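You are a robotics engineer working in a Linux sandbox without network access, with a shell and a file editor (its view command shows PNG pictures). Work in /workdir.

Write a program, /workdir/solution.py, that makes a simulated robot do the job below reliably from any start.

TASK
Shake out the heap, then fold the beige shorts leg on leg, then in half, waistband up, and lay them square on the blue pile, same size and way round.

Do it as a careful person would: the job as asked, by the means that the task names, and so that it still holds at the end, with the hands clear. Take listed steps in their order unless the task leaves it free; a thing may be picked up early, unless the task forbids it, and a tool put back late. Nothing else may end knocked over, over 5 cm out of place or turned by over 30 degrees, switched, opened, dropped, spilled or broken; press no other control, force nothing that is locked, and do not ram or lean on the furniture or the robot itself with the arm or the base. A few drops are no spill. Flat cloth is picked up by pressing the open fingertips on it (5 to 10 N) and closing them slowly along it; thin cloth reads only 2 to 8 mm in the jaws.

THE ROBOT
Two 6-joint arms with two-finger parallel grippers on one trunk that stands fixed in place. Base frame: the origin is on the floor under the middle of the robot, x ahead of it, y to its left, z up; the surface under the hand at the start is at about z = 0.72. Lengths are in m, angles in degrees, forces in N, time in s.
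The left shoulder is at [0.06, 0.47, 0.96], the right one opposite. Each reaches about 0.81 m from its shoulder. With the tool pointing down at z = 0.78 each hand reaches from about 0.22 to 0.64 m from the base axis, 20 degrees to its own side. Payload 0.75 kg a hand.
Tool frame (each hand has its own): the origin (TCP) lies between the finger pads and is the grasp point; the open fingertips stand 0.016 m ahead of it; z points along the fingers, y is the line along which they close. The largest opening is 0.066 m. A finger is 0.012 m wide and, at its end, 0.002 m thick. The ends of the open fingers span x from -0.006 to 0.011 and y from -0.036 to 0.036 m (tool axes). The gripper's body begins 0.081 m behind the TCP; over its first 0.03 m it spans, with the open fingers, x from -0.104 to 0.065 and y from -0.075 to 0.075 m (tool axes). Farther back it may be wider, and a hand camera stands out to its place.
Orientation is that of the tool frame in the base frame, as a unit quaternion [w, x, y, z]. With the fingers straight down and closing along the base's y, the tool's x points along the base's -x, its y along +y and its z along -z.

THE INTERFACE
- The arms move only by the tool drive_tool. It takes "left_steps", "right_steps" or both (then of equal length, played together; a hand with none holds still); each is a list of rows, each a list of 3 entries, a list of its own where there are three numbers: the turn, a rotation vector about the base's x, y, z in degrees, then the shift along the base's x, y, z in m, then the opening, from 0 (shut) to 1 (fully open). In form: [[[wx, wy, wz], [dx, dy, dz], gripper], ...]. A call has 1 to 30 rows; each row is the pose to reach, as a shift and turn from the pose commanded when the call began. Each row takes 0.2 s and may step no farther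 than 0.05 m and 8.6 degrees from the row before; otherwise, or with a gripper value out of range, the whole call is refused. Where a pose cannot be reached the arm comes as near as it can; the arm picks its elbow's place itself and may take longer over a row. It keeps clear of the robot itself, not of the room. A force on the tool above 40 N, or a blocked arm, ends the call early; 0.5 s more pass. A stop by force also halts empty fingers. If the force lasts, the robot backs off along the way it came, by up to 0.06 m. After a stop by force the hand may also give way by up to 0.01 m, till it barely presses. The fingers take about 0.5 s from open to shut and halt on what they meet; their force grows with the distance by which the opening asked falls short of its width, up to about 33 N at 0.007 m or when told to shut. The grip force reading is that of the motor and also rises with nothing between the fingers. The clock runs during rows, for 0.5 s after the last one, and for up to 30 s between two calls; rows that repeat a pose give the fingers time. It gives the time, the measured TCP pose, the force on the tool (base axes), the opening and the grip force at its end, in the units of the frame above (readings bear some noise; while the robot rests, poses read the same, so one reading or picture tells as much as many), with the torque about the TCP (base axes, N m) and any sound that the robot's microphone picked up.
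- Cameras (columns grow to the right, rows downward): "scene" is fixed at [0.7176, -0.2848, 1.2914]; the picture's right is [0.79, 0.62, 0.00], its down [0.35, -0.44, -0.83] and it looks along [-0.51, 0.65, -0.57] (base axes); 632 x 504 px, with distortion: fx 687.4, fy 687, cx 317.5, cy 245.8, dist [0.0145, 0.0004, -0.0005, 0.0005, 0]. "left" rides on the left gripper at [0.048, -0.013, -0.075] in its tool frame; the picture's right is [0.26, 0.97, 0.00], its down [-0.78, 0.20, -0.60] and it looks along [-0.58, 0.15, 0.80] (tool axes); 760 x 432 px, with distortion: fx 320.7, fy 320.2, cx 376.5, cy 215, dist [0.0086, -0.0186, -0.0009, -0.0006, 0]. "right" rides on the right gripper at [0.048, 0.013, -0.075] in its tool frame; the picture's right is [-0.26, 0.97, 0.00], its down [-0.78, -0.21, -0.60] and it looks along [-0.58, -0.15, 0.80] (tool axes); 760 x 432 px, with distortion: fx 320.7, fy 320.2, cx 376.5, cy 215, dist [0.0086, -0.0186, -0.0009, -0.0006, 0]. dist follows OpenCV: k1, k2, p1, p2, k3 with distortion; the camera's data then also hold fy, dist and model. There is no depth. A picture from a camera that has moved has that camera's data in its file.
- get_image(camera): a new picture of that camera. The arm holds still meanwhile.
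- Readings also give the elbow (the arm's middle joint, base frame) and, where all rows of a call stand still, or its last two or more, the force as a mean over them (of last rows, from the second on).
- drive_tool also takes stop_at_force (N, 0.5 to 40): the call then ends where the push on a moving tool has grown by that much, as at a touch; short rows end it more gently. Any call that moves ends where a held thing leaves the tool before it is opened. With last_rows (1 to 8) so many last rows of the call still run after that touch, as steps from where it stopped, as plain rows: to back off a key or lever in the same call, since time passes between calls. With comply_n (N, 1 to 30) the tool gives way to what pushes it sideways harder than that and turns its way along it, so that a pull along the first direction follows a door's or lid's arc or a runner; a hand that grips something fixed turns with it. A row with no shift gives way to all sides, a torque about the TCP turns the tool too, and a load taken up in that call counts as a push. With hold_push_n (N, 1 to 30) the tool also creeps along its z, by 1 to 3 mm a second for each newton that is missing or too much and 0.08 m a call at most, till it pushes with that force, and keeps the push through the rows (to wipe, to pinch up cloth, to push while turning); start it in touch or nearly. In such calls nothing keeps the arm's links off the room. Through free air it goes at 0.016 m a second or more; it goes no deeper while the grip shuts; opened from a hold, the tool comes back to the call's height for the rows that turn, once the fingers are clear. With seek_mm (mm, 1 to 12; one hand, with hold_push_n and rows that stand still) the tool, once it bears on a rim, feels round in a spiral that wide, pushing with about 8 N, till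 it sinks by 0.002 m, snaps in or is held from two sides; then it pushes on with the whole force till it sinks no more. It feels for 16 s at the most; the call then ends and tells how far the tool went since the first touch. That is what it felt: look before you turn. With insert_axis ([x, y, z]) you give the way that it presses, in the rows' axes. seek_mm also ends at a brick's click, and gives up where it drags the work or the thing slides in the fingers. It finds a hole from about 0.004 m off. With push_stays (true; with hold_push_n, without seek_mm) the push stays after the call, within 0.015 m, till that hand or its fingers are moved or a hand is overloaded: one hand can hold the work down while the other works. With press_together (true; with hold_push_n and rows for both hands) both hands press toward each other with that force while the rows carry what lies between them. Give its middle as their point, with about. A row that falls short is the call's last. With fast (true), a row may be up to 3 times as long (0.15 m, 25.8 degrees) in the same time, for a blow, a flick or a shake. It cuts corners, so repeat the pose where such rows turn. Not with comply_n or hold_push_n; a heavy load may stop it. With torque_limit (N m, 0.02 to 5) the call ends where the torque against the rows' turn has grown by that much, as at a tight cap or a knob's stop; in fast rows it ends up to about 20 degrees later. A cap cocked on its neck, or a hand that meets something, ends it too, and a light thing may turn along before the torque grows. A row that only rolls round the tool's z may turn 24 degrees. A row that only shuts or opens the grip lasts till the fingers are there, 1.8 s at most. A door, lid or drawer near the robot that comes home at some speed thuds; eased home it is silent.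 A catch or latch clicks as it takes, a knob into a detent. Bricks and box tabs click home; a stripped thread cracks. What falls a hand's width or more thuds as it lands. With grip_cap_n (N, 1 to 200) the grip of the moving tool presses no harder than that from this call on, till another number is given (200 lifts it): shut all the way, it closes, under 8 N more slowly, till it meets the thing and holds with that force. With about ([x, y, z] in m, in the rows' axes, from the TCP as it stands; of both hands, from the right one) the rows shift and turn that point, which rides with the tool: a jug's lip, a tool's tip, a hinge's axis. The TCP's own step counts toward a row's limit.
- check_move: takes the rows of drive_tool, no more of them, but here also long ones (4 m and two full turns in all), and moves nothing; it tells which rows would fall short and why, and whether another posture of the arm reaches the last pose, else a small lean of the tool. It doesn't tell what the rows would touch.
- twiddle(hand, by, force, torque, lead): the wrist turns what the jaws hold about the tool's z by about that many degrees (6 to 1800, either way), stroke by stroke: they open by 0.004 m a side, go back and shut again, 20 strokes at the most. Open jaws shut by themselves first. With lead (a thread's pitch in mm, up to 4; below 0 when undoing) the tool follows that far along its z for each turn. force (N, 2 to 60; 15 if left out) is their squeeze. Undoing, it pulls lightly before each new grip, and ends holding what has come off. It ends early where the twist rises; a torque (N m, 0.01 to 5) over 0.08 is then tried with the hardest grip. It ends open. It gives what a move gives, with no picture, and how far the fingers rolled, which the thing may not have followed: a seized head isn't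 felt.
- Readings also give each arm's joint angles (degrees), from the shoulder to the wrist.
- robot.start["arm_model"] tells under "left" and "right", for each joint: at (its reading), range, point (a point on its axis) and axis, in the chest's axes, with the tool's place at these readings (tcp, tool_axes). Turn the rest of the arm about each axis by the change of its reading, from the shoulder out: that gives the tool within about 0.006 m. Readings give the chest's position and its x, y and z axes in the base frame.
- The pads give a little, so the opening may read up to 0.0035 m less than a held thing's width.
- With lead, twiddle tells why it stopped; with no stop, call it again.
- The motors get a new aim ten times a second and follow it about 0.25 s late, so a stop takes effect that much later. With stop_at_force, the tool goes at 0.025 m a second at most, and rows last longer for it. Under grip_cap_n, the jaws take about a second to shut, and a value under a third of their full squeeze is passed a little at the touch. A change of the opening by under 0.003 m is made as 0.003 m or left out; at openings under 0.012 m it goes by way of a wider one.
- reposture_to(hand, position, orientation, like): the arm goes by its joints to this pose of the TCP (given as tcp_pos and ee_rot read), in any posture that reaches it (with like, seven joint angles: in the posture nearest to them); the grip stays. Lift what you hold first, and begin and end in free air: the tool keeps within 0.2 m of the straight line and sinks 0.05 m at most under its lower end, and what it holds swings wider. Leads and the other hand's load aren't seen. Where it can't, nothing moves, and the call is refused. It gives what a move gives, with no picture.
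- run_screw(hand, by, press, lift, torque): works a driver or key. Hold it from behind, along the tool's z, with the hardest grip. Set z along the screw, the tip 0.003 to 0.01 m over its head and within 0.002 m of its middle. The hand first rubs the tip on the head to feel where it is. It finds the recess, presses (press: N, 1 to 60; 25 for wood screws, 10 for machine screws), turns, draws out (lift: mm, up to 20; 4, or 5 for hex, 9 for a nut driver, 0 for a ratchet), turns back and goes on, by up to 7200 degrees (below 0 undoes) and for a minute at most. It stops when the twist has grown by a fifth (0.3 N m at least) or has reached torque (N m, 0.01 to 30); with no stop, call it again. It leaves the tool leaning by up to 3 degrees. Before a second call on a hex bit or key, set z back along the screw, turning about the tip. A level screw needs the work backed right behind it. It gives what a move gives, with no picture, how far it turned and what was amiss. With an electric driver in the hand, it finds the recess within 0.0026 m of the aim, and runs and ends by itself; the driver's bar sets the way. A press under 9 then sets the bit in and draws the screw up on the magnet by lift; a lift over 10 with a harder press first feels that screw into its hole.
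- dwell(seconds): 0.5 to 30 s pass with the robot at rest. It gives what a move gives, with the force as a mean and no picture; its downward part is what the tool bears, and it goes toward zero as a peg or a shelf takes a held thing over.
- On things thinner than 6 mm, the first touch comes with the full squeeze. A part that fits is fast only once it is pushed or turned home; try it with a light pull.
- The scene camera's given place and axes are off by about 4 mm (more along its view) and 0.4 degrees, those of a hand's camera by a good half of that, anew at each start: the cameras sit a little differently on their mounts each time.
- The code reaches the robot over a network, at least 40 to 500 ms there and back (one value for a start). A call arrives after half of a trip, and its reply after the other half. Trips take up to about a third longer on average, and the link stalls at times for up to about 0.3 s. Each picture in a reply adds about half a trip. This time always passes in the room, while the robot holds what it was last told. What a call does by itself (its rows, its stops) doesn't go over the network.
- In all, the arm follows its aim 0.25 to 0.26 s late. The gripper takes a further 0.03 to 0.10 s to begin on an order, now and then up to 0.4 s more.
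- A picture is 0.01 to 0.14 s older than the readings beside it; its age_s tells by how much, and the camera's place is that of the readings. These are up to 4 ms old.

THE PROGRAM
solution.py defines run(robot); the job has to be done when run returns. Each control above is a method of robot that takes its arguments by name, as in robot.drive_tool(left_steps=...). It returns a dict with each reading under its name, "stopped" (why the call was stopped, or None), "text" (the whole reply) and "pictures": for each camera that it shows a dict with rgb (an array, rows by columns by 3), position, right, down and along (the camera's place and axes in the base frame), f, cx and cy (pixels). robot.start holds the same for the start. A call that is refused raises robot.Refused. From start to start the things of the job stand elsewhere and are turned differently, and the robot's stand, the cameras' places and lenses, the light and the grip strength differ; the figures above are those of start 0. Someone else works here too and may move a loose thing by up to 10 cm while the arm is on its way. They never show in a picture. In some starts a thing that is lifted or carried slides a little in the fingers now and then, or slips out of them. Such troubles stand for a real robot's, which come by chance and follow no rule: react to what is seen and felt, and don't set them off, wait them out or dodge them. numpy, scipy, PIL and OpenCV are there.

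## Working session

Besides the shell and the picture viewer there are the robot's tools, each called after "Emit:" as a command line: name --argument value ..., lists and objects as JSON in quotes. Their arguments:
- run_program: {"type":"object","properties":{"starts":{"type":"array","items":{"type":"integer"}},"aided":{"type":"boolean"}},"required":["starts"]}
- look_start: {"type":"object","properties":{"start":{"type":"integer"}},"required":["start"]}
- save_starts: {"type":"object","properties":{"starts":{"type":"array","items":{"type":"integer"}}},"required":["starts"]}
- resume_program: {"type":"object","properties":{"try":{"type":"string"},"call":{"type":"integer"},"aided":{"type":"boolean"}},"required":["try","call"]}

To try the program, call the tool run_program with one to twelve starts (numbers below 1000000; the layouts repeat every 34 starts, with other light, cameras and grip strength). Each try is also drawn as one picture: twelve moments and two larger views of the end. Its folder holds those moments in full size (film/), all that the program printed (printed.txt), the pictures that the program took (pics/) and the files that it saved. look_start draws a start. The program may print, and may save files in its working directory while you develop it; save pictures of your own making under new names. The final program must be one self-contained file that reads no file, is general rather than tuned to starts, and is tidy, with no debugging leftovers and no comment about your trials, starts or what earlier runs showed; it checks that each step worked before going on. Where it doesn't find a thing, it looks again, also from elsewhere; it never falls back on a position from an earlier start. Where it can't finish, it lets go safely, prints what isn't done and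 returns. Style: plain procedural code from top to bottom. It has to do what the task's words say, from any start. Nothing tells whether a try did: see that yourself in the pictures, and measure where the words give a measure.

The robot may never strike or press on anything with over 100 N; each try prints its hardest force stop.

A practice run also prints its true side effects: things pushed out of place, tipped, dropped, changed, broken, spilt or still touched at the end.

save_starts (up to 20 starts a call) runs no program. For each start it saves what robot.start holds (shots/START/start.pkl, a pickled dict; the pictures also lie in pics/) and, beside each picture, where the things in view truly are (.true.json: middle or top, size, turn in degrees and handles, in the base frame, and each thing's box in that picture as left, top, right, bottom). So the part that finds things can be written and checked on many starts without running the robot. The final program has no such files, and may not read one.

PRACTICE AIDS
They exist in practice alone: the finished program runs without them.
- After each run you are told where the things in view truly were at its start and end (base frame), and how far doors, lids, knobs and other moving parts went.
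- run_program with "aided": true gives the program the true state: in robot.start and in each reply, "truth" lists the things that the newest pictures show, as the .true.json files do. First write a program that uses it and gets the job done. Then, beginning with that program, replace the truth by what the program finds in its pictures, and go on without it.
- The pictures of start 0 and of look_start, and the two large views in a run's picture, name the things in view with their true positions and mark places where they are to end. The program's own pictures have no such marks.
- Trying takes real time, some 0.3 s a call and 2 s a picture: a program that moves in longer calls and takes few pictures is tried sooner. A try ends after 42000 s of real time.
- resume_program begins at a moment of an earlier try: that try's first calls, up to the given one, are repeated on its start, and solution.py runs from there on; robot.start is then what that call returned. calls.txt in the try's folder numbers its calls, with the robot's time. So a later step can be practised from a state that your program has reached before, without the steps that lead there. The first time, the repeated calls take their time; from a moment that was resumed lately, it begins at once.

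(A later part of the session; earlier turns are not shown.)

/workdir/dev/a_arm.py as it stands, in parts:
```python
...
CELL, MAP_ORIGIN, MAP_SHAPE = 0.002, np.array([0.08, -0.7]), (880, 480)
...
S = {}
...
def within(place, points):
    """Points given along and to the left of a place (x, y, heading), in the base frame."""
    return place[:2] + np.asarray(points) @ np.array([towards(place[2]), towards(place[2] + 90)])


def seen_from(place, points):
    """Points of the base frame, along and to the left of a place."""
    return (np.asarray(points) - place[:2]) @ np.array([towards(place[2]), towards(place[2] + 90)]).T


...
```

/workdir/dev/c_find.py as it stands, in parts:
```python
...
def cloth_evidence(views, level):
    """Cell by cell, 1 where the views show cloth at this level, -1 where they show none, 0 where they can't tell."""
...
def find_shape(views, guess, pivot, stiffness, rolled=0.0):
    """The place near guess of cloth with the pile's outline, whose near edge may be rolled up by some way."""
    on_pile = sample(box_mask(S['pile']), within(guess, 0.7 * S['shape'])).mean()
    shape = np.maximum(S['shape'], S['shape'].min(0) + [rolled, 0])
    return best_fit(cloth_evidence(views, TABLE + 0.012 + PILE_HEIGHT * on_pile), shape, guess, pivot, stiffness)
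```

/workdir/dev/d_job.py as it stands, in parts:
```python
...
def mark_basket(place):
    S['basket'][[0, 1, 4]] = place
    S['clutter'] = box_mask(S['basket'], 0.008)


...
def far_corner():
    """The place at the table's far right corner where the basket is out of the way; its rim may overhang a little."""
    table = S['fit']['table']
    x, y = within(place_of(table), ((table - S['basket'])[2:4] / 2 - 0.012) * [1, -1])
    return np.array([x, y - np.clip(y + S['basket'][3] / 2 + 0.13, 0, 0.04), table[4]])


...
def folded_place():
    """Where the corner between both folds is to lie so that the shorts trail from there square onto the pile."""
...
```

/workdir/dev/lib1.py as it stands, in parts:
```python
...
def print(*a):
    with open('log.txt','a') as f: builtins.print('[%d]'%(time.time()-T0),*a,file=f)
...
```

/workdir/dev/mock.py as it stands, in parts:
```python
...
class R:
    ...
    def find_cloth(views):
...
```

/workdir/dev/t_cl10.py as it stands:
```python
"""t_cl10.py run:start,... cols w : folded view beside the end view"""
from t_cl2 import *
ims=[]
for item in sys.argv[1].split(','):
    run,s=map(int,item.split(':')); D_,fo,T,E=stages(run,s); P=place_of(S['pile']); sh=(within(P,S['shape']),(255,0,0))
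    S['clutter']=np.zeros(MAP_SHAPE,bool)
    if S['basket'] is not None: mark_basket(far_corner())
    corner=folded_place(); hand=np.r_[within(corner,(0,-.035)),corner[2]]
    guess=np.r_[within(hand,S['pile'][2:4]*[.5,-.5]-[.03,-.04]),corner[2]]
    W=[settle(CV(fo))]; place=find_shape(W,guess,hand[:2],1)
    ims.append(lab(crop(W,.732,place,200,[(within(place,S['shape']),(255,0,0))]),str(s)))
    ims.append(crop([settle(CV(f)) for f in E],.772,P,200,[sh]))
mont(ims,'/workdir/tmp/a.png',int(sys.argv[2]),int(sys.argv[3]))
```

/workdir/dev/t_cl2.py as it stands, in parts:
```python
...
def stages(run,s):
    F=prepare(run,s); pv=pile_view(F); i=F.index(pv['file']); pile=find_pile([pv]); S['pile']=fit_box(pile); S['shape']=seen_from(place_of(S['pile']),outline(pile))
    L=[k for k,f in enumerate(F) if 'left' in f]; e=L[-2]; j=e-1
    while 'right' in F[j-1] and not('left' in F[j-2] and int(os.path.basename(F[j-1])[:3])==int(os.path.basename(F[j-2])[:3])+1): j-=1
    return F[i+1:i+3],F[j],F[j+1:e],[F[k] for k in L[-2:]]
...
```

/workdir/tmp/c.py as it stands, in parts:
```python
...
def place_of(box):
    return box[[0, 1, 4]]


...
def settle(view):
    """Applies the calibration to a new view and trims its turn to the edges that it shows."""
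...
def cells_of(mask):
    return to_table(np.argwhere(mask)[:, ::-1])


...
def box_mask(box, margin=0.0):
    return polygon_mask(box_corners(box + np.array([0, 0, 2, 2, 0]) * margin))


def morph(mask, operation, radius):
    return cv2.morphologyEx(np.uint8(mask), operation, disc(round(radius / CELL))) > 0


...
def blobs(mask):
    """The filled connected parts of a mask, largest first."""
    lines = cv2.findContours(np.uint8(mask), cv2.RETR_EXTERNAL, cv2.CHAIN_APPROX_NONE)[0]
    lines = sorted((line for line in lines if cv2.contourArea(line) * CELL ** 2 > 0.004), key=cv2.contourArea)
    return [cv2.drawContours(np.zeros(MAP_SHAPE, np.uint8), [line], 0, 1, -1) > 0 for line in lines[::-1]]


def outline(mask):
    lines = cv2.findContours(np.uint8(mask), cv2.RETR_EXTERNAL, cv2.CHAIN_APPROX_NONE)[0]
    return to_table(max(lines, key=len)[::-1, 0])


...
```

View /workdir/tmp/a.png

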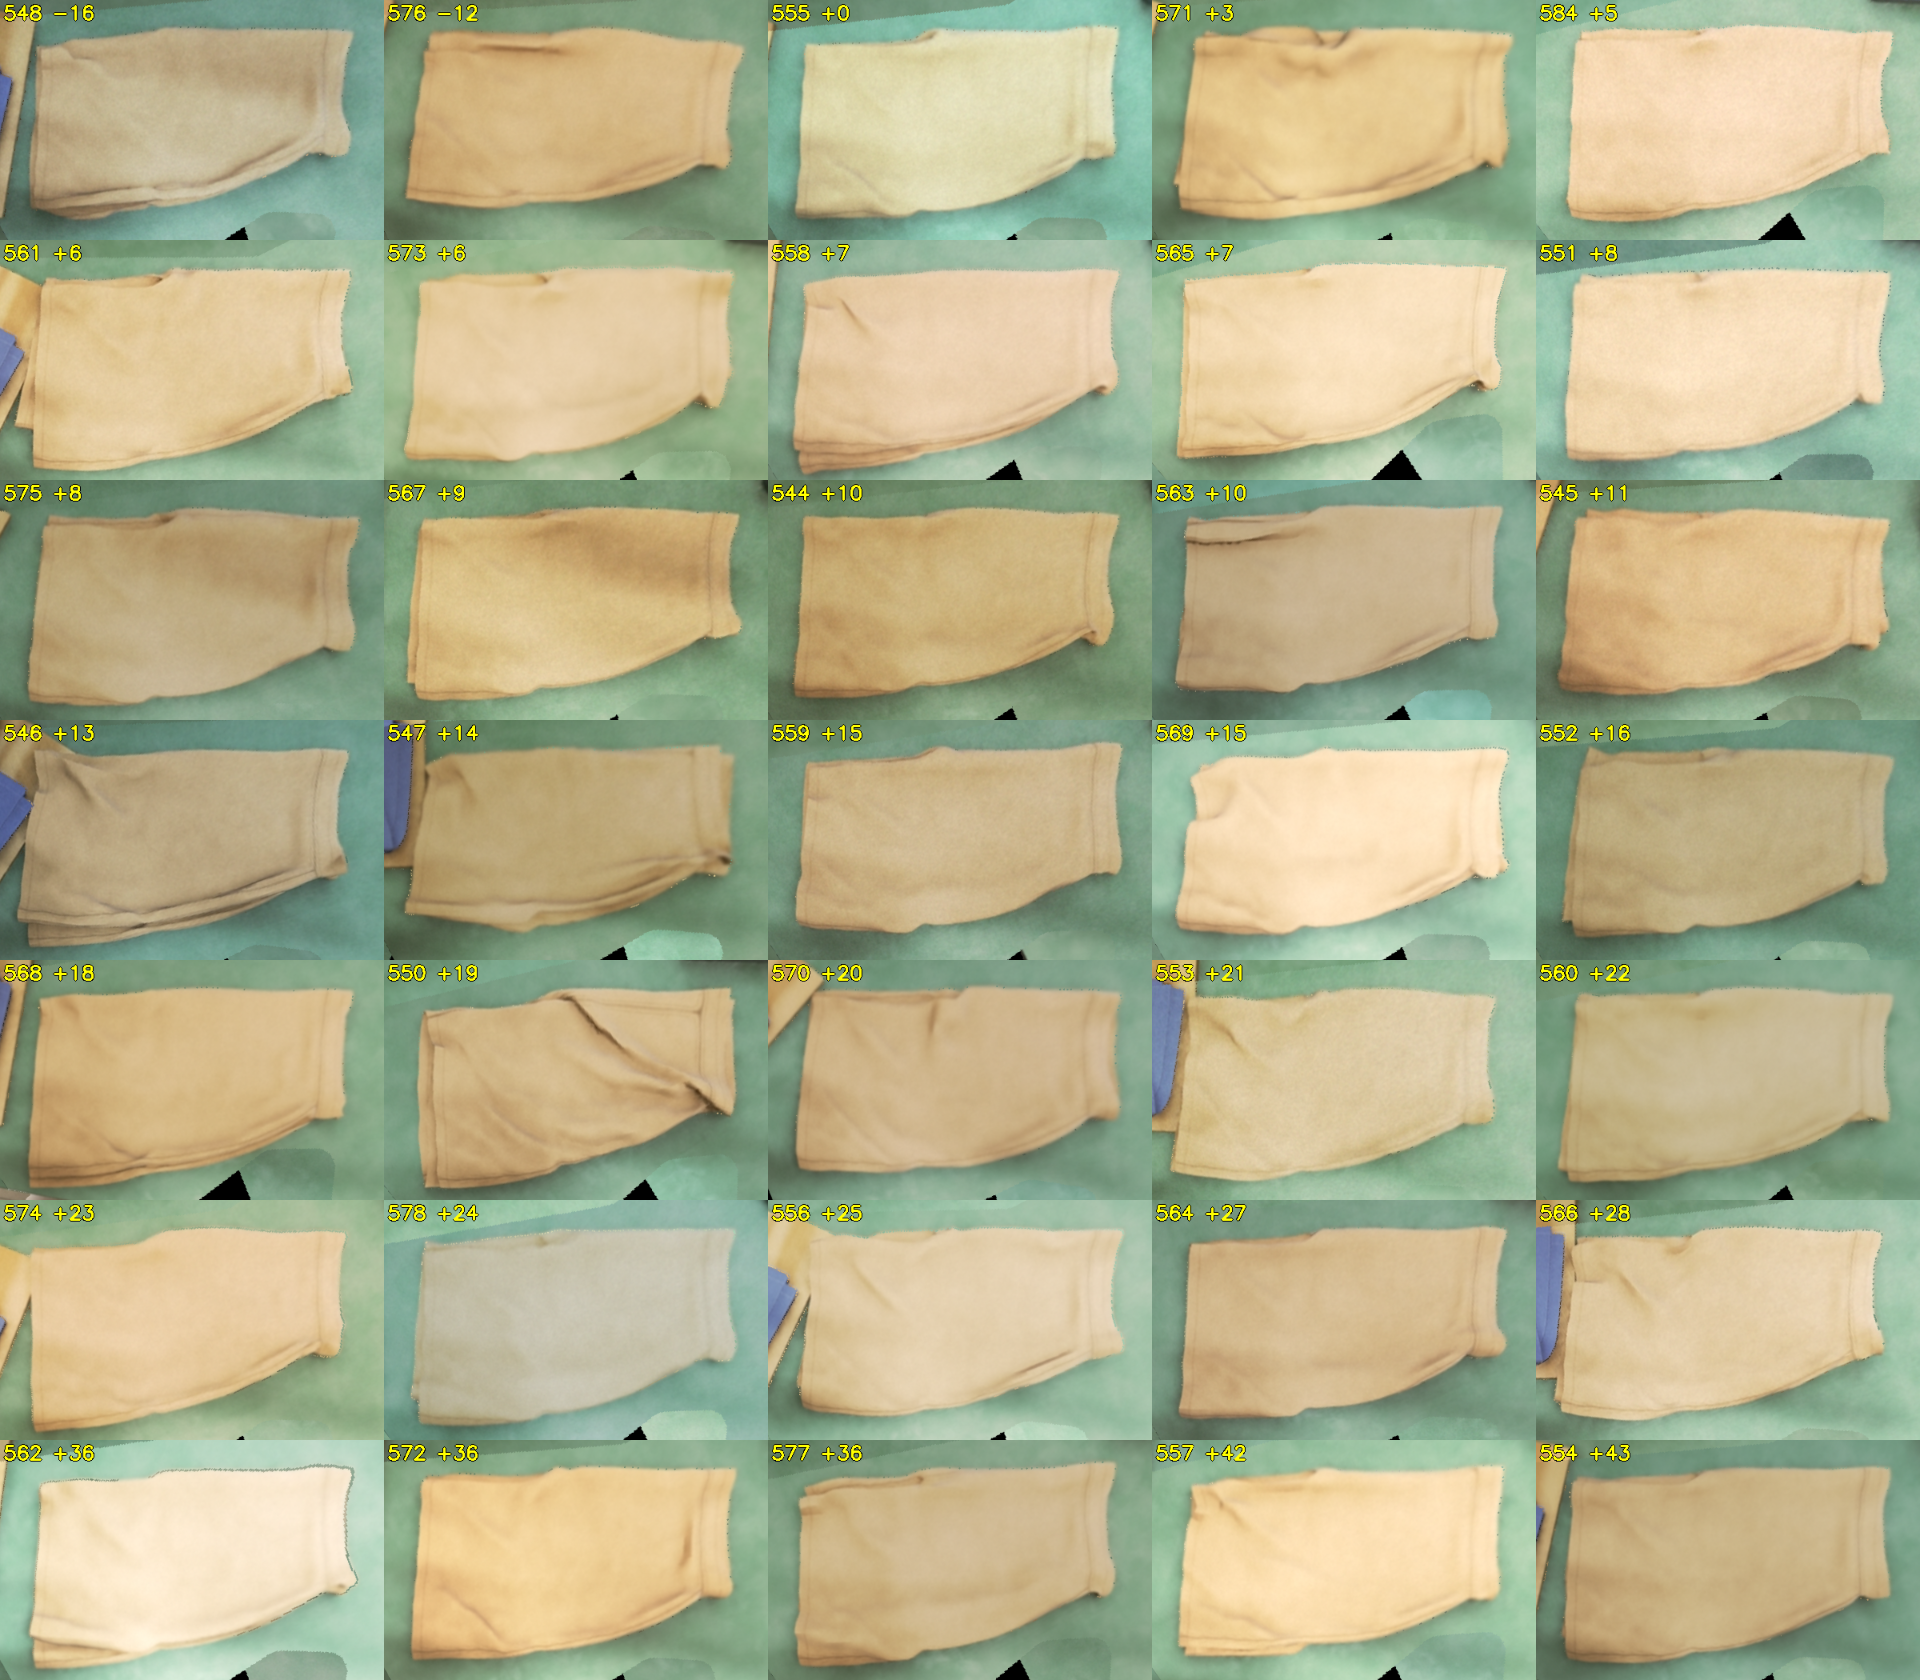

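```bash
cd /workdir/dev; head -5 t_cl6.py; sed -i 's/from t_cl2 import \*/from t_cl6 import */' t_cl10.py; time python3 t_cl10.py 53:571,53:572,53:577,51:554,52:557,52:562,53:568,53:569,53:570,53:573,53:574,53:575 6 330
```

```text
"""t_cl6.py RUN starts : where the hem pinch was aimed in clean runs"""
from t_cl2 import *
exec(compile('\n'.join(l for l in open('/workdir/dev/d_job.py').read().split('\n') if not l.endswith('# DEV')),'d_job','exec'))
num=lambda f:int(os.path.basename(f)[:3])
def passes(F):
real	0m21.258s
user	0m17.742s
sys	0m2.085s
```

View /workdir/tmp/a.png

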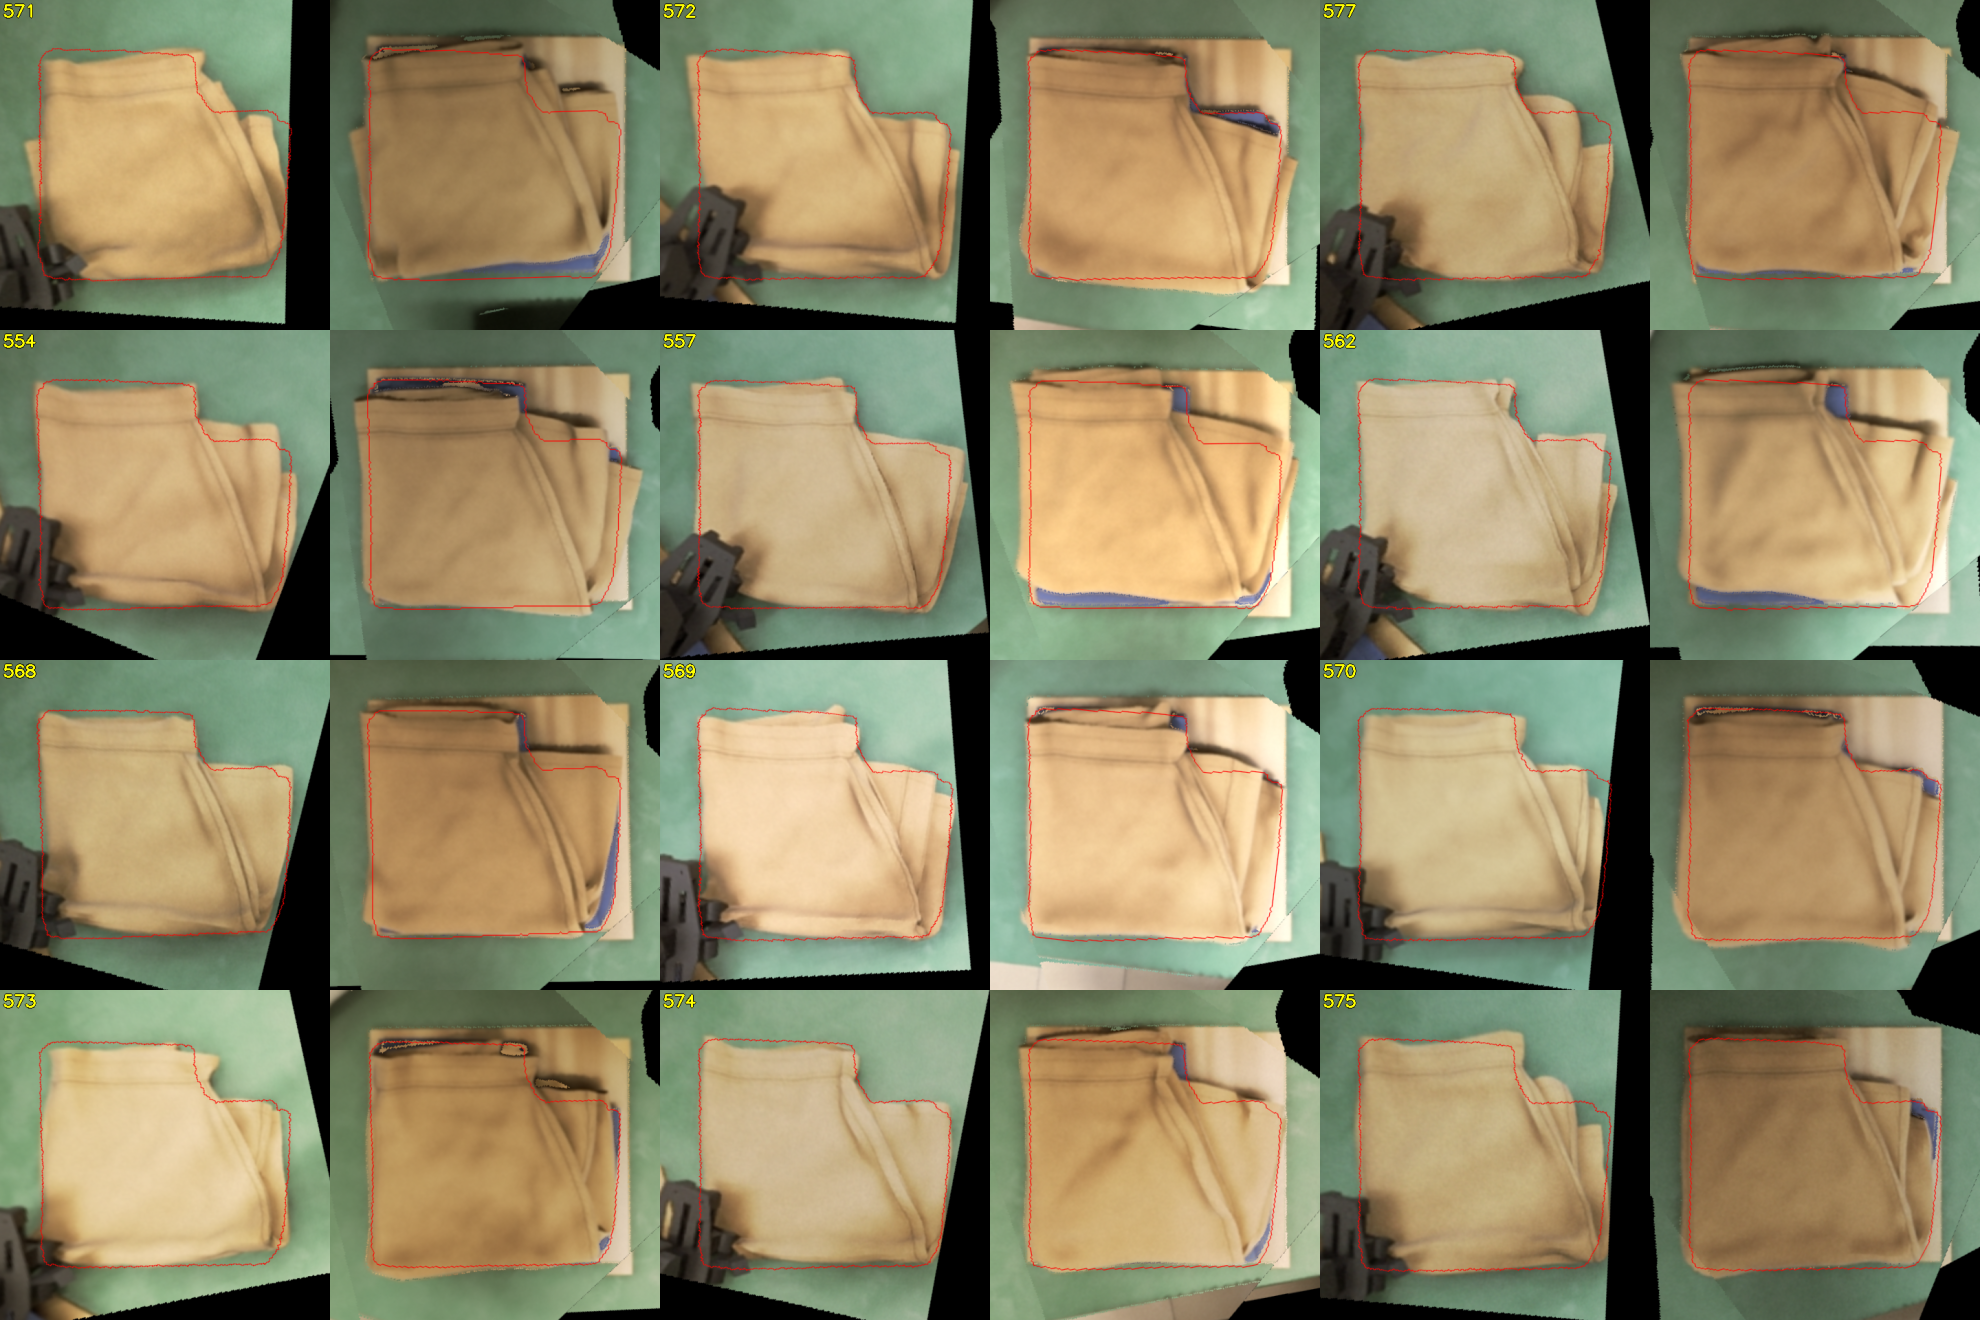

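```bash
cd /workdir/dev; cat > t_cl11.py <<'E'
from t_cl6 import *
R=[]
for run in map(int,sys.argv[1].split(',')):
  for s in sorted(int(d.split('start')[1]) for d in glob.glob(f'/workdir/runs/{run:03d}_start*')):
    try: D_,fo,T,E=stages(run,s)
    except Exception as e: print(s,'skip'); continue
    S['clutter']=np.zeros(MAP_SHAPE,bool)
    if S['basket'] is not None: mark_basket(far_corner())
    corner=folded_place(); hand=np.r_[within(corner,(0,-.035)),corner[2]]
    guess=np.r_[within(hand,S['pile'][2:4]*[.5,-.5]-[.03,-.04]),corner[2]]; behind=box_mask(np.r_[within(hand,(0,.1)),.28,.4,corner[2]])
    W=[settle(CV(fo))]; cloth,place=find_cloth(W)[0],find_shape(W,guess,hand[:2],1)
    q=seen_from(place,cells_of(cloth&~box_mask(S['fit']['board'],.03))); sh=S['shape']
    far=q[q[:,0]>0.02]; band=q[(q[:,0]>0.095)]; hem=q[(q[:,0]>0.0)&(q[:,0]<0.08)]
    left=far[:,1].max()-sh[:,1].max(); right=sh[:,1].min()-q[:,1].min(); step=hem[:,1].max()-band[:,1].max()
    V_=[settle(CV(f)) for f in E]; P=place_of(S['pile'])
    m=blobs(morph((cloth_evidence(V_,.772)>0)&box_mask(S['pile'],.08),cv2.MORPH_OPEN,.004)); e=seen_from(P,outline(m[0]))
    eL,eR=e[:,1].max()-sh[:,1].max(),sh[:,1].min()-e[:,1].min()
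    row=1000*np.array([left,right,left+right,step,q[:,0].max()-sh[:,0].max(),eL,eR,eL+eR]); R.append(row)
    print(s,'folded left %3.0f right %3.0f wide %3.0f step %3.0f far %3.0f| end left %3.0f right %3.0f wide %3.0f'%tuple(row),S['pile'][2:4].round(3),flush=True)
R=np.array(R); print(np.corrcoef(R[:,2],R[:,7])[0,1], R.mean(0).round(), R.std(0).round())
E
(python3 t_cl11.py 51 > ../tmp/o1.txt 2>&1 & python3 t_cl11.py 52 > ../tmp/o2.txt 2>&1; wait; python3 t_cl11.py 53 > ../tmp/o3.txt 2>&1); cat ../tmp/o1.txt ../tmp/o2.txt ../tmp/o3.txt
```

```text
544 folded left   0 right  -5 wide  -5 step  -0 far   3| end left -11 right  -6 wide -17 [0.28 0.31]
545 folded left   8 right   8 wide  15 step  -1 far  12| end left -10 right  -6 wide -16 [0.28 0.31]
546 folded left   0 right   2 wide   2 step  -0 far   1| end left -10 right  -7 wide -17 [0.28 0.31]
547 folded left   7 right  -0 wide   7 step  -2 far   5| end left -11 right  -7 wide -17 [0.28 0.31]
548 folded left  -4 right  -8 wide -11 step   1 far  10| end left -10 right -14 wide -24 [0.28 0.31]
549 folded left  -1 right -26 wide -27 step  -0 far   3| end left -11 right  -7 wide -18 [0.28 0.31]
550 folded left   8 right   3 wide  11 step   7 far   0| end left  -9 right  -7 wide -16 [0.28 0.31]
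551 folded left  -1 right  -4 wide  -6 step   0 far   4| end left -11 right  -7 wide -18 [0.29 0.31]
552 folded left   4 right   1 wide   5 step  -2 far   8| end left   1 right  -7 wide  -6 [0.28 0.31]
553 folded left   0 right  -1 wide  -0 step   3 far  -2| end left -11 right  -7 wide -17 [0.28 0.31]
554 folded left   9 right   9 wide  17 step  -3 far   2| end left -12 right  -6 wide -18 [0.28 0.31]
555 folded left   3 right -15 wide -12 step  -0 far  -1| end left -10 right  -6 wide -16 [0.28 0.31]
0.27394973079039364 [  3.  -3.  -0.   0.   4.  -9.  -7. -17.] [ 4.  9. 12.  3.  4.  3.  2.  4.]
556 folded left   4 right   2 wide   7 step  -4 far   8| end left -10 right  -7 wide -17 [0.28 0.31]
557 folded left  12 right  20 wide  32 step  -5 far   6| end left  22 right  -6 wide  16 [0.28 0.31]
558 folded left   3 right -10 wide  -6 step  -2 far  -1| end left -10 right -10 wide -20 [0.28 0.31]
559 folded left  -0 right  -3 wide  -3 step   0 far  -3| end left -12 right  -7 wide -18 [0.28 0.31]
560 folded left  -8 right -14 wide -23 step   2 far  -3| end left -12 right  -6 wide -19 [0.28 0.31]
561 folded left   1 right   2 wide   4 step  -2 far  15| end left -11 right  -7 wide -18 [0.28 0.31]
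562 folded left   4 right   6 wide  10 step  -3 far   2| end left -12 right  -6 wide -18 [0.28 0.31]
563 folded left  42 right -40 wide   2 step  52 far  23| end left  -9 right  -9 wide -18 [0.29 0.31]
564 folded left   4 right   5 wide  10 step  -2 far   3| end left -10 right  -6 wide -16 [0.28 0.31]
565 folded left  -1 right -13 wide -14 step  -4 far  -0| end left -10 right  -8 wide -17 [0.28 0.31]
566 folded left   1 right   5 wide   5 step  -0 far   5| end left -11 right  -6 wide -18 [0.28 0.31]
567 folded left   2 right  -0 wide   2 step   2 far   2| end left -12 right  -7 wide -18 [0.28 0.31]
0.7242779914181617 [  5.  -3.   2.   3.   5.  -8.  -7. -15.] [12. 14. 13. 15.  7.  9.  1.  9.]
568 folded left   2 right   2 wide   5 step  -2 far   1| end left -12 right  -6 wide -18 [0.28 0.31]
569 folded left   4 right   3 wide   7 step  -2 far   5| end left -10 right  -6 wide -16 [0.28 0.31]
570 folded left   3 right  -9 wide  -6 step   3 far  -0| end left -10 right  -6 wide -16 [0.28 0.31]
571 folded left  20 right  -5 wide  15 step  21 far   4| end left -10 right  -6 wide -16 [0.28 0.31]
572 folded left  17 right  10 wide  27 step  -5 far   2| end left -11 right  -7 wide -18 [0.28 0.31]
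573 folded left   2 right  -2 wide   1 step  13 far   1| end left -11 right  -7 wide -18 [0.28 0.31]
574 folded left   2 right   1 wide   3 step   4 far   5| end left -10 right  -6 wide -16 [0.28 0.31]
575 folded left   7 right  -1 wide   7 step   4 far  12| end left  -8 right -10 wide -18 [0.28 0.31]
576 folded left  -3 right -12 wide -15 step   2 far  11| end left -10 right  -6 wide -16 [0.28 0.31]
577 folded left   6 right   2 wide   8 step  -3 far   2| end left -10 right  -6 wide -16 [0.28 0.31]
578 folded left   5 right  -3 wide   2 step   1 far   5| end left -11 right  -6 wide -18 [0.28 0.31]
584 folded left   3 right -11 wide  -7 step   9 far  -3| end left  -9 right  -7 wide -16 [0.28 0.31]
-0.2762884714966664 [  6.  -2.   4.   4.   4. -10.  -7. -17.] [ 6.  6. 10.  7.  4.  1.  1.  1.]
```

```bash
cd /workdir; for d in runs/05[123]_start*; do echo -n "$(basename $d) "; tail -1 $d/calls.txt | cut -c1-60; done
```

```text
051_start544 174 329.9 s drive_tool
051_start545 131 226.9 s drive_tool
051_start546 139 271.7 s drive_tool
051_start547 282 575.5 s drive_tool
051_start548 188 400.6 s drive_tool
051_start549 351 665.8 s drive_tool
051_start550 162 323.1 s drive_tool
051_start551 135 271.3 s drive_tool
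051_start552 135 274.4 s drive_tool
051_start553 148 314.6 s drive_tool
051_start554 135 261.6 s drive_tool
051_start555 156 300.4 s drive_tool
052_start556 147 272.2 s drive_tool
052_start557 135 274.3 s drive_tool
052_start558 143 259.4 s drive_tool
052_start559 135 249.2 s drive_tool
052_start560 146 291.1 s drive_tool
052_start561 135 291.1 s drive_tool
052_start562 136 246.3 s drive_tool
052_start563 157 336.4 s drive_tool
052_start564 143 299.9 s drive_tool
052_start565 183 339.1 s drive_tool
052_start566 138 284.6 s drive_tool
052_start567 170 338.4 s drive_tool
053_start568 137 266.9 s drive_tool
053_start569 136 259.1 s drive_tool
053_start570 148 294.3 s drive_tool
053_start571 135 251.6 s drive_tool
053_start572 144 310.8 s drive_tool
053_start573 151 287.0 s drive_tool
053_start574 182 334.3 s drive_tool
053_start575 136 250.9 s drive_tool
053_start576 136 244.5 s drive_tool
053_start577 162 281.8 s drive_tool
053_start578 136 245.3 s drive_tool
053_start584 139 259.2 s drive_tool
```

```bash
cd /workdir; ls runs | sed 's/_.*//' | uniq -c | tr '\n' ' '; echo; for d in runs/0[345]*; do n=$(grep -c "^.\{0,12\}folded " $d/printed.txt 2>/dev/null); [ "$n" -gt 0 ] 2>/dev/null && echo -n "$(basename $d):$n "; done; echo; grep -l abandon dev/*.py | tr '\n' ' '; cat dev/e42.py | head -60; cat dev/build.sh dev/clean.sh; cat dev/lg.sh
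```

```text
      1 004       1 005       3 006      12 007      12 008      12 009       1 010       1 011      12 012       1 013      12 014      12 015      12 016      12 017      12 018      12 019      12 020      12 021      12 022      12 023      12 024      12 025      12 026      12 027      12 028      12 029      12 030      12 031      12 032      12 033      12 034      12 035       1 036       1 037       1 038       1 039       1 040       1 041       1 042       1 043       1 044       1 045       1 046      12 047       1 048      12 049      12 050      12 051      12 052      12 053 
036_start412:2 037_start412:2 041_start412:1 042_start410:1 043_start418:1 046_start412:2 
dev/clean_035.py dev/clean_051.py dev/clean_052.py dev/clean_053.py dev/d_job.py dev/d_job_034.py dev/d_job_035.py dev/d_job_047.py dev/d_job_049.py dev/d_job_050.py dev/d_job_051.py dev/d_job_052.py dev/d_job_053.py dev/ed33.py dev/ed51.py dev/ed53.py DEV_END=900
def variant(v): return {}
class DevStop(Exception): pass
_record=record
def record(*a):
    _record(*a)
    if S['reply']['time_s']>DEV_END+60*(D['tag'] in('basket','carry','end','final')) and not globals().get('MOCK'): raise DevStop
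_so=shake_out
def shake_out():
    D['restarts']=D.get('restarts',-1)+1; note('PASS',D['restarts'])
    return _so()
_pl=pinch_layers
def pinch_layers(bites,cloth,widths,*a):
    r=_pl(bites,cloth,widths,*a); note('layers',r,[round(S['reply'][h+'_width']*1000,1) for h in bites]); return r
_fs=fold_and_stack
def fold_and_stack():
    r=_fs(); note('RESULT',r); return r
_run=run
def run(robot):
    try: _run(robot)
    except DevStop: print('dev stop')
_rp=report
def report(tag_,hands=HANDS):
    _rp(tag_,hands)
    if not globals().get('MOCK') and tag_ in('hung','laid') and not D.get('half'): snap('scene','s_'+tag_)
_tf=take_fold_line
def take_fold_line(p):
    D['half']=1; return _tf(p)
_fl=fold_legs
def fold_legs(*a):
    D['half']=0; return _fl(*a)
_so2=shake_out
def shake_out():
    D['half']=0; return _so2()
#!/bin/bash
cd /workdir; cat dev/a_arm.py dev/b_see.py dev/c_find.py dev/d_job.py dev/devlib.py dev/$1.py > solution.py; python3 -m py_compile solution.py
#!/bin/bash
cd /workdir; cat dev/a_arm.py dev/b_see.py dev/c_find.py dev/d_job.py | grep -v '# DEV$' > ${1:-solution.py}; python3 -m py_compile ${1:-solution.py}
#!/bin/bash
# usage: lg.sh run start [grep]
grep -E "${3:-.}" runs/$1_start$2/log.txt | sed -E 's/, /,/g; s/\[[0-9]+\|/[/; s/\b0\././g; s/ \(the readings.*//; s/the commanded pose is now.*//; s/ err \[[^]]*\]//; s/ Fz [-.0-9]*//' | cut -c1-${4:-170}
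```

```bash
cd /workdir; for r in 047 048 049 050 051 052 053; do for d in runs/${r}_*; do stat -c '%y' $d/printed.txt | cut -c12-19; done | sort | sed -n '1p;$p' | tr '\n' ' '; echo $r; done; ls -la --time-style=full-iso runs/053_start568 runs/053_start584 | head -30;  ls -la --time-style=full-iso runs/053_start568/pics | sed -n '4p;$p'; ls -la --time-style=full-iso dev/clean_053.py
```

```text
05:14:23 05:53:44 047
06:09:03 06:09:03 048
06:11:46 06:53:25 049
07:10:49 08:46:37 050
21:27:52 21:28:25 051
00:03:34 00:42:38 052
01:14:00 01:14:15 053
runs/053_start568:
total 1208
drwxr-xr-x   4 agent agent    4096 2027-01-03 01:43:33.030674875 +0000 .
drwxr-xr-x 406 agent agent   16384 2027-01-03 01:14:14.974600724 +0000 ..
-rw-r--r--   1 agent agent    2940 1970-01-01 00:00:00.000000000 +0000 calls.txt
drwxr-xr-x   2 agent agent    4096 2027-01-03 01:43:32.978674873 +0000 film
-rw-r--r--   1 agent agent 1125986 1970-01-01 00:00:00.000000000 +0000 film.png
drwxr-xr-x   2 agent agent    4096 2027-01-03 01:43:08.506673841 +0000 pics
-rw-r--r--   1 agent agent       0 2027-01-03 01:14:00.774266048 +0000 printed.txt
-rw-r--r--   1 agent agent   76166 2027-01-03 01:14:00.238600102 +0000 solution.py

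runs/053_start584:
total 1236
drwxr-xr-x   4 agent agent    4096 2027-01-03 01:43:37.150675049 +0000 .
drwxr-xr-x 406 agent agent   16384 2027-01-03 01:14:14.974600724 +0000 ..
-rw-r--r--   1 agent agent    2979 1970-01-01 00:00:00.000000000 +0000 calls.txt
drwxr-xr-x   2 agent agent    4096 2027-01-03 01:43:37.054675045 +0000 film
-rw-r--r--   1 agent agent 1153982 1970-01-01 00:00:00.000000000 +0000 film.png
drwxr-xr-x   2 agent agent    4096 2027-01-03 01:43:13.488812696 +0000 pics
-rw-r--r--   1 agent agent       0 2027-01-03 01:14:15.412080528 +0000 printed.txt
-rw-r--r--   1 agent agent   76166 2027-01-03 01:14:14.980608949 +0000 solution.py
-rw-r--r-- 1 agent agent    278 1970-01-01 00:00:00.000000000 +0000 000_left.json
-rw-r--r-- 1 agent agent 430002 1970-01-01 00:00:00.000000000 +0000 167_right.png
-rw-r--r-- 1 agent agent 76166 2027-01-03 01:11:52.443203558 +0000 dev/clean_053.py
```

```bash
cd /workdir; for d in runs/03[0-5]* runs/04[79]* runs/050*; do [ -f $d/log.txt ] || continue; s=$(grep -oE "^\[?[^ ]* ?(PASS [0-9]|doubled \[|folded \[|stacked|RESULT.*)" $d/log.txt | head -0); t=$(grep -E "PASS|doubled|stacked" $d/log.txt | sed -E 's/.*(PASS [0-9]|doubled|stacked).*/\1/' | uniq | tr '\n' ' '); case "$t" in *doubled*PASS*) echo "$(basename $d) $t $(tail -1 $d/calls.txt)";; esac; done; grep -E "PASS|doubled|folded" runs/050_start*/log.txt | head -5
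```

```text
030_start259 PASS 0 doubled PASS 1 PASS 2 PASS 3 PASS 4  305 624.0 s get_image
030_start264 PASS 0 doubled PASS 1 PASS 2 PASS 3 PASS 4 PASS 5  325 622.7 s get_image
033_start340 PASS 0 doubled PASS 1 PASS 2 PASS 3 PASS 4 PASS 5 PASS 6  375 717.0 s get_image
033_start342 PASS 0 doubled PASS 1 PASS 2 PASS 3 PASS 4 PASS 5 PASS 6  391 708.6 s get_image
033_start345 PASS 0 doubled PASS 1 PASS 2 PASS 3 PASS 4 PASS 5 PASS 6  326 705.4 s get_image
033_start346 PASS 0 PASS 1 doubled PASS 2 PASS 3 PASS 4 PASS 5  322 702.2 s get_image
033_start361 PASS 0 doubled PASS 1 PASS 2 PASS 3 PASS 4 PASS 5 PASS 6 PASS 7 PASS 8  386 700.9 s get_image
050_start533 PASS 0 doubled PASS 1 PASS 2 PASS 3 PASS 4 PASS 5 PASS 6 PASS 7  474 901.9 s get_image
050_start535 PASS 0 doubled PASS 1 PASS 2 PASS 3 PASS 4 PASS 5 PASS 6 PASS 7 PASS 8 PASS 9 PASS 1  541 916.5 s get_image
050_start543 PASS 0 doubled PASS 1 PASS 2 doubled stacked  334 723.2 s drive_tool
runs/050_start512/log.txt:[31|28.5] PASS 0
runs/050_start512/log.txt:[1406|174.9] doubled [0.605, 0.042, 100.464] [[-0.015, -0.004], [0.015, 0.272]] true [[0.201, 0.271], [0.198, 0.219], [-0.256, 0.171], [-0.258, 0.159], [-0.257, 0.012]]
runs/050_start512/log.txt:[2041|222.0] folded [0.456, 0.023, -19.0] grip [-0.103, 0.109] [0.009999999776482582, 0.029999999329447746]
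runs/050_start512/log.txt:[2041|222.0]   TRUTH folded [[0.425, -0.108, 0.721], [0.477, -0.097, 0.738], [0.578, -0.056, 0.73], [0.569, -0.032, 0.755]] neck [0.633, 0.105, 0.73] top 0.78 open 0.29  [[0.297, -0.057, 0.754], [0.578, -0.056, 0.73], [0.634, 0.109, 0.738], [0.377, 0.167, 0.733]]
runs/050_start516/log.txt:[28|26.5] PASS 0
```

```bash
cd /workdir; for s in 533 535 543; do echo == $s; dev/lg.sh 050 $s "PASS|lift|FOUND|corner|doubled|folded |flat |misfit" 150 | awk '/doubled/{f=1} f' | head -48; done
```

```text
== 533
[187.4] doubled [.582,.112,104.609] [[-.015,-.0],[.015,.276]] true [[.221,.274],[.223,.209],[-.238,.196],[-.248,.18],[-.255,.017]]
[187.4] misfit .018
[206.1] lift left [.544,.092,.766] r [-.2,.5,.1] w 3.7 g 14.4
[206.1] lift right [.369,.066,.767] r [.3,.3,-.1] w 7.1 g 14.3
[221.6] folded [.465,.147,-47.0] grip [-.106,.113] [.04500000178813934,.010999999940395355]
[221.6]   TRUTH folded [[.395,.027,.722],[.459,.005,.739],[.516,.022,.731],[.535,.044,.756]] neck [.65,.149,.743] top .76 open .3  [[.282,.146,.742],[
[226.4] PASS 1
[235.1]    corner   [.462,.043] tip span .0
[235.1]    corner   [.441,.029] 103 round 2.6 span .0
[235.1]    corner   [.663,.189] 99 round 2.6 span .0
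[235.1]    corner   [.378,.048] 113 round 6.7 span .0
[247.7] lift left [.448,.068,.76] r [.6,1.5,-.3] w 3.4 g 15.4
[335.1] PASS 2
[340.1]    corner   [.281,-.001] 82 round 3.7 span .0
[340.1]    corner   [.315,-.03] 130 round 5.7 span .0
[340.1]    corner   [.287,-.002] tip span .0
[340.1]    corner   [.647,-.13] 86 round 3.3 span .0
[340.1]    corner   [.468,-.14] 95 round 3.6 span .0
[340.1]    corner   [.281,-.001] 82 round 3.7 span .0
[352.3] lift left [.298,.008,.762] r [1.2,-.6,.2] w 2.2 g 14.2
[439.3] PASS 3
[444.5]    corner   [.293,.003] 81 round 4.6 span .0
[444.5]    corner   [.299,.004] tip span .0
[444.5]    corner   [.679,-.095] 87 round 3.0 span .0
[444.5]    corner   [.516,-.149] 103 round 3.7 span .0
[444.5]    corner   [.293,.003] 81 round 4.6 span .0
[444.5]    corner * [.471,-.093] 88 round 6.1 span .0
[456.2] lift left [.311,.017,.765] r [1.0,-.2,.2] w 2.8 g 15.1
[542.9] PASS 4
[547.9]    corner   [.275,-.003] 66 round 8.6 span .0
[547.9]    corner   [.283,.004] tip span .0
[547.9]    corner * [.528,-.087] 117 round 4.5 span .0
[547.9]    corner   [.275,-.003] 66 round 8.6 span .0
[559.6] lift left [.294,.018,.765] r [1.8,-.0,.1] w 2.8 g 14.7
[583.4] FOUND
[583.4]    corner   [.444,.093] 107 round 3.9 span .262
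[596.1] lift right [.427,.098,.761] r [-.2,.6,-.1] w 2.8 g 14.1
[619.1] flat [.191,.107] [.279,-.171] .292 .608
[619.1]   TRUTH flat [[.607,.068,.721],[.203,.096,.734],[.389,-.044,.742],[.74,-.102,.75]] neck [.572,-.078,.739] top .767 open .59  
[619.1] PASS 5
[626.0]    corner   [.193,.095] tip span .0
[626.0]    corner   [.652,.136] 91 round 3.2 span .0
[626.0]    corner   [.316,-.194] 119 round 5.3 span .0
[626.0]    corner   [.72,.093] 132 round 8.4 span .0
[633.8]    corner   [.193,.095] tip span .0
[633.8]    corner   [.314,-.194] 121 round 6.1 span .0
[633.8]    corner   [.719,.092] 131 round 8.2 span .0
[641.5]    corner   [.193,.097] tip span .0
== 535
[150.4] doubled [.571,.125,107.521] [[-.015,-.002],[.015,.264]] true [[.22,.252],[.221,.201],[-.247,.202],[-.244,.174],[-.257,.03]]
[150.4] misfit .015
[165.9] lift left [.542,.104,.761] r [-.9,.3,.1] w 7.5 g 21.1
[165.9] lift right [.367,.07,.766] r [.1,.6,-.7] w 6.8 g 16.7
[179.9] folded [.469,.181,-37.0] grip [-.106,.105] [.03999999910593033,.03500000014901161]
[179.9]   TRUTH folded [[.454,.073,.721],[.492,.049,.734],[.552,.069,.731],[.555,.096,.764]] neck [.642,.216,.735] top .772 open .28  [[.293,.154,.738
[182.8] PASS 1
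[188.0]    corner * [.556,.065] 92 round 2.2 span .0
[188.0]    corner * [.537,.063] tip span .0
[188.0]    corner * [.556,.065] 92 round 2.2 span .0
[188.0]    corner   [.493,.044] 92 round 2.9 span .0
[188.0]    corner   [.645,.224] 113 round 3.4 span .0
[198.1] lift left [.546,.094,.761] r [.7,.3,.1] w 6.8 g 23.5
[206.2]    corner   [.505,.037] 89 round 5.0 span .0
[206.2]    corner * [.567,.04] 63 round 6.8 span .0
[206.2]    corner * [.565,.047] tip span .0
[206.2]    corner   [.661,.199] 112 round 3.0 span .0
[206.2]    corner   [.505,.037] 89 round 5.0 span .0
[206.2]    corner * [.567,.04] 63 round 6.8 span .0
[216.9] lift left [.488,.066,.764] r [.4,.9,.3] w .0 g .1
[223.8]    corner * [.558,.032] 76 round 2.9 span .0
[223.8]    corner * [.557,.035] tip span .0
[223.8]    corner   [.486,.021] 93 round 2.8 span .0
[223.8]    corner * [.558,.032] 76 round 2.9 span .0
[223.8]    corner   [.662,.182] 111 round 3.4 span .0
[234.7] lift left [.546,.064,.76] r [.6,.5,-.2] w 6.5 g 17.3
[252.6] FOUND
[252.6]    corner   [.337,.172] 124 round 6.9 span .28
[255.4] FOUND
[255.4]    corner   [.344,.115] 131 round 6.7 span .281
[267.3] lift right [.356,.113,.762] r [.5,.8,-.0] w 4.1 g 15.3
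[287.6] flat [.268,.223] [.316,-.224] .449 .588
[287.6]   TRUTH flat [[.515,-.137,.721],[.662,.075,.722],[.293,.225,.741],[.292,.205,.771]] neck [.411,.218,.721] top .778 open .45  
[287.6] PASS 2
[292.7]    corner * [.298,.233] 50 round 4.6 span .0
[292.7]    corner * [.274,.189] 132 round 5.8 span .0
[292.7]    corner * [.294,.225] tip span .0
[292.7]    corner   [.307,-.198] 82 round 2.4 span .0
[292.7]    corner * [.298,.233] 50 round 4.6 span .0
[292.7]    corner * [.274,.189] 132 round 5.8 span .0
[303.9] lift left [.293,.22,.779] r [-.7,-.4,.2] w 1.7 g 15.8
[316.6] PASS 3
[320.3]    corner   [.4,.279] 98 round 1.2 span .0
[320.3]    corner   [.674,.014] 97 round 3.2 span .0
[320.3]    corner   [.391,.277] 118 round 4.4 span .0
[320.3]    corner   [.324,.137] 125 round 6.2 span .0
[320.3]    corner   [.589,.197] 68 round 8.0 span .0
[331.4] lift left [.388,.265,.775] r [-1.2,-.2,-.2] w 3.7 g 15.2
== 543
[219.1] doubled [.58,.1,100.996] [[-.015,.0],[.015,.272]] true [[.22,.272],[.223,.223],[-.248,.204],[-.243,.188],[-.254,.023]]
[219.1] misfit .011
[238.1] lift left [.544,.083,.762] r [-.9,1.2,-.1] w 3.7 g 13.8
[238.1] lift right [.366,.07,.77] r [-.2,.2,-.7] w 8.8 g 13.3
[254.9] folded [.483,.21,-39.0] grip [-.102,.096] [.08699999749660492,.00800000037997961]
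[254.9]   TRUTH folded [[.435,.06,.721],[.586,.319,.721],[.688,.339,.726],[.543,.091,.735]] neck [.64,.205,.767] top .779 open .35  [[.297,.182,.735],
[258.5] PASS 1
[264.9]    corner * [.535,.077] 90 round 1.6 span .0
[264.9]    corner * [.536,.081] tip span .0
[264.9]    corner * [.535,.077] 90 round 1.6 span .0
[264.9]    corner   [.659,.15] 93 round 3.1 span .0
[264.9]    corner   [.43,.048] 109 round 3.6 span .0
[278.6] lift left [.527,.105,.761] r [1.4,.5,-.0] w 4.8 g 12.7
[293.3]    corner * [.527,.054] 69 round 5.3 span .0
[293.3]    corner * [.527,.059] tip span .0
[293.3]    corner   [.429,.039] 113 round 3.3 span .0
[293.3]    corner   [.661,.148] 99 round 4.1 span .0
[293.3]    corner * [.527,.054] 69 round 5.3 span .0
[306.3] lift left [.52,.087,.758] r [1.3,1.0,-.4] w 4.4 g 15.8
[317.0]    corner * [.533,.04] 68 round 4.9 span .0
[317.0]    corner * [.537,.045] tip span .0
[317.0]    corner   [.43,.028] 109 round 3.5 span .0
[317.0]    corner * [.533,.04] 68 round 4.9 span .0
[329.3] lift left [.526,.073,.763] r [1.1,1.0,-.5] w 4.1 g 12.5
[345.8] FOUND
[345.8]    corner * [.396,.02] 110 round 4.8 span .263
[359.6] lift right [.406,.031,.764] r [.2,.7,.3] w 5.4 g 13.7
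[367.8] FOUND
[367.8]    corner * [.404,.002] 119 round 4.0 span .263
[386.3] lift right [.408,.013,.774] r [-.0,.3,.2] w 4.4 g 13.7
[409.7] flat [.211,.16] [.315,-.172] .349 .951
[409.7]   TRUTH flat [[.629,.34,.727],[.769,-.109,.722],[.334,-.144,.759],[.226,.14,.744]] neck [.29,.022,.726] top .761 open .82  
[425.2] lift left [.249,.15,.772] r [.1,.9,.0] w 1.7 g 13.3
[425.2] lift right [.33,-.149,.776] r [-1.1,.4,-.2] w 5.1 g 12.2
[445.0] PASS 2
[451.1]    corner * [.277,.004] 78 round 4.5 span .0
[451.1]    corner * [.279,.015] tip span .0
[451.1]    corner   [.688,-.002] 107 round 2.2 span .0
[451.1]    corner * [.277,.004] 78 round 4.5 span .0
[463.6] lift left [.289,.028,.77] r [1.8,.4,.1] w 4.1 g 11.5
[479.9] FOUND
[479.9]    corner * [.375,.019] 86 round 3.1 span .275
[493.7] lift right [.393,.027,.768] r [.3,1.0,.1] w 3.1 g 13.3
[516.7] flat [.254,.161] [.312,-.156] .322 .896
[516.7]   TRUTH flat [[.761,-.09,.735],[.695,.289,.73],[.256,.144,.727],[.308,-.139,.736]] neck [.388,.022,.728] top .762 open .73  
[531.3] lift left [.282,.155,.776] r [.6,1.5,.3] w 5.8 g 13.0
[531.3] lift right [.331,-.141,.773] r [-1.1,1.0,-.1] w 3.1 g 13.7
[547.0] flat [.256,.261] [.285,-.101] .363 .968
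```

```bash
cd /workdir; cmp solution.py dev/clean_053.py && echo same; ls runs | tail -2
```

```text
same
053_start578
053_start584
```

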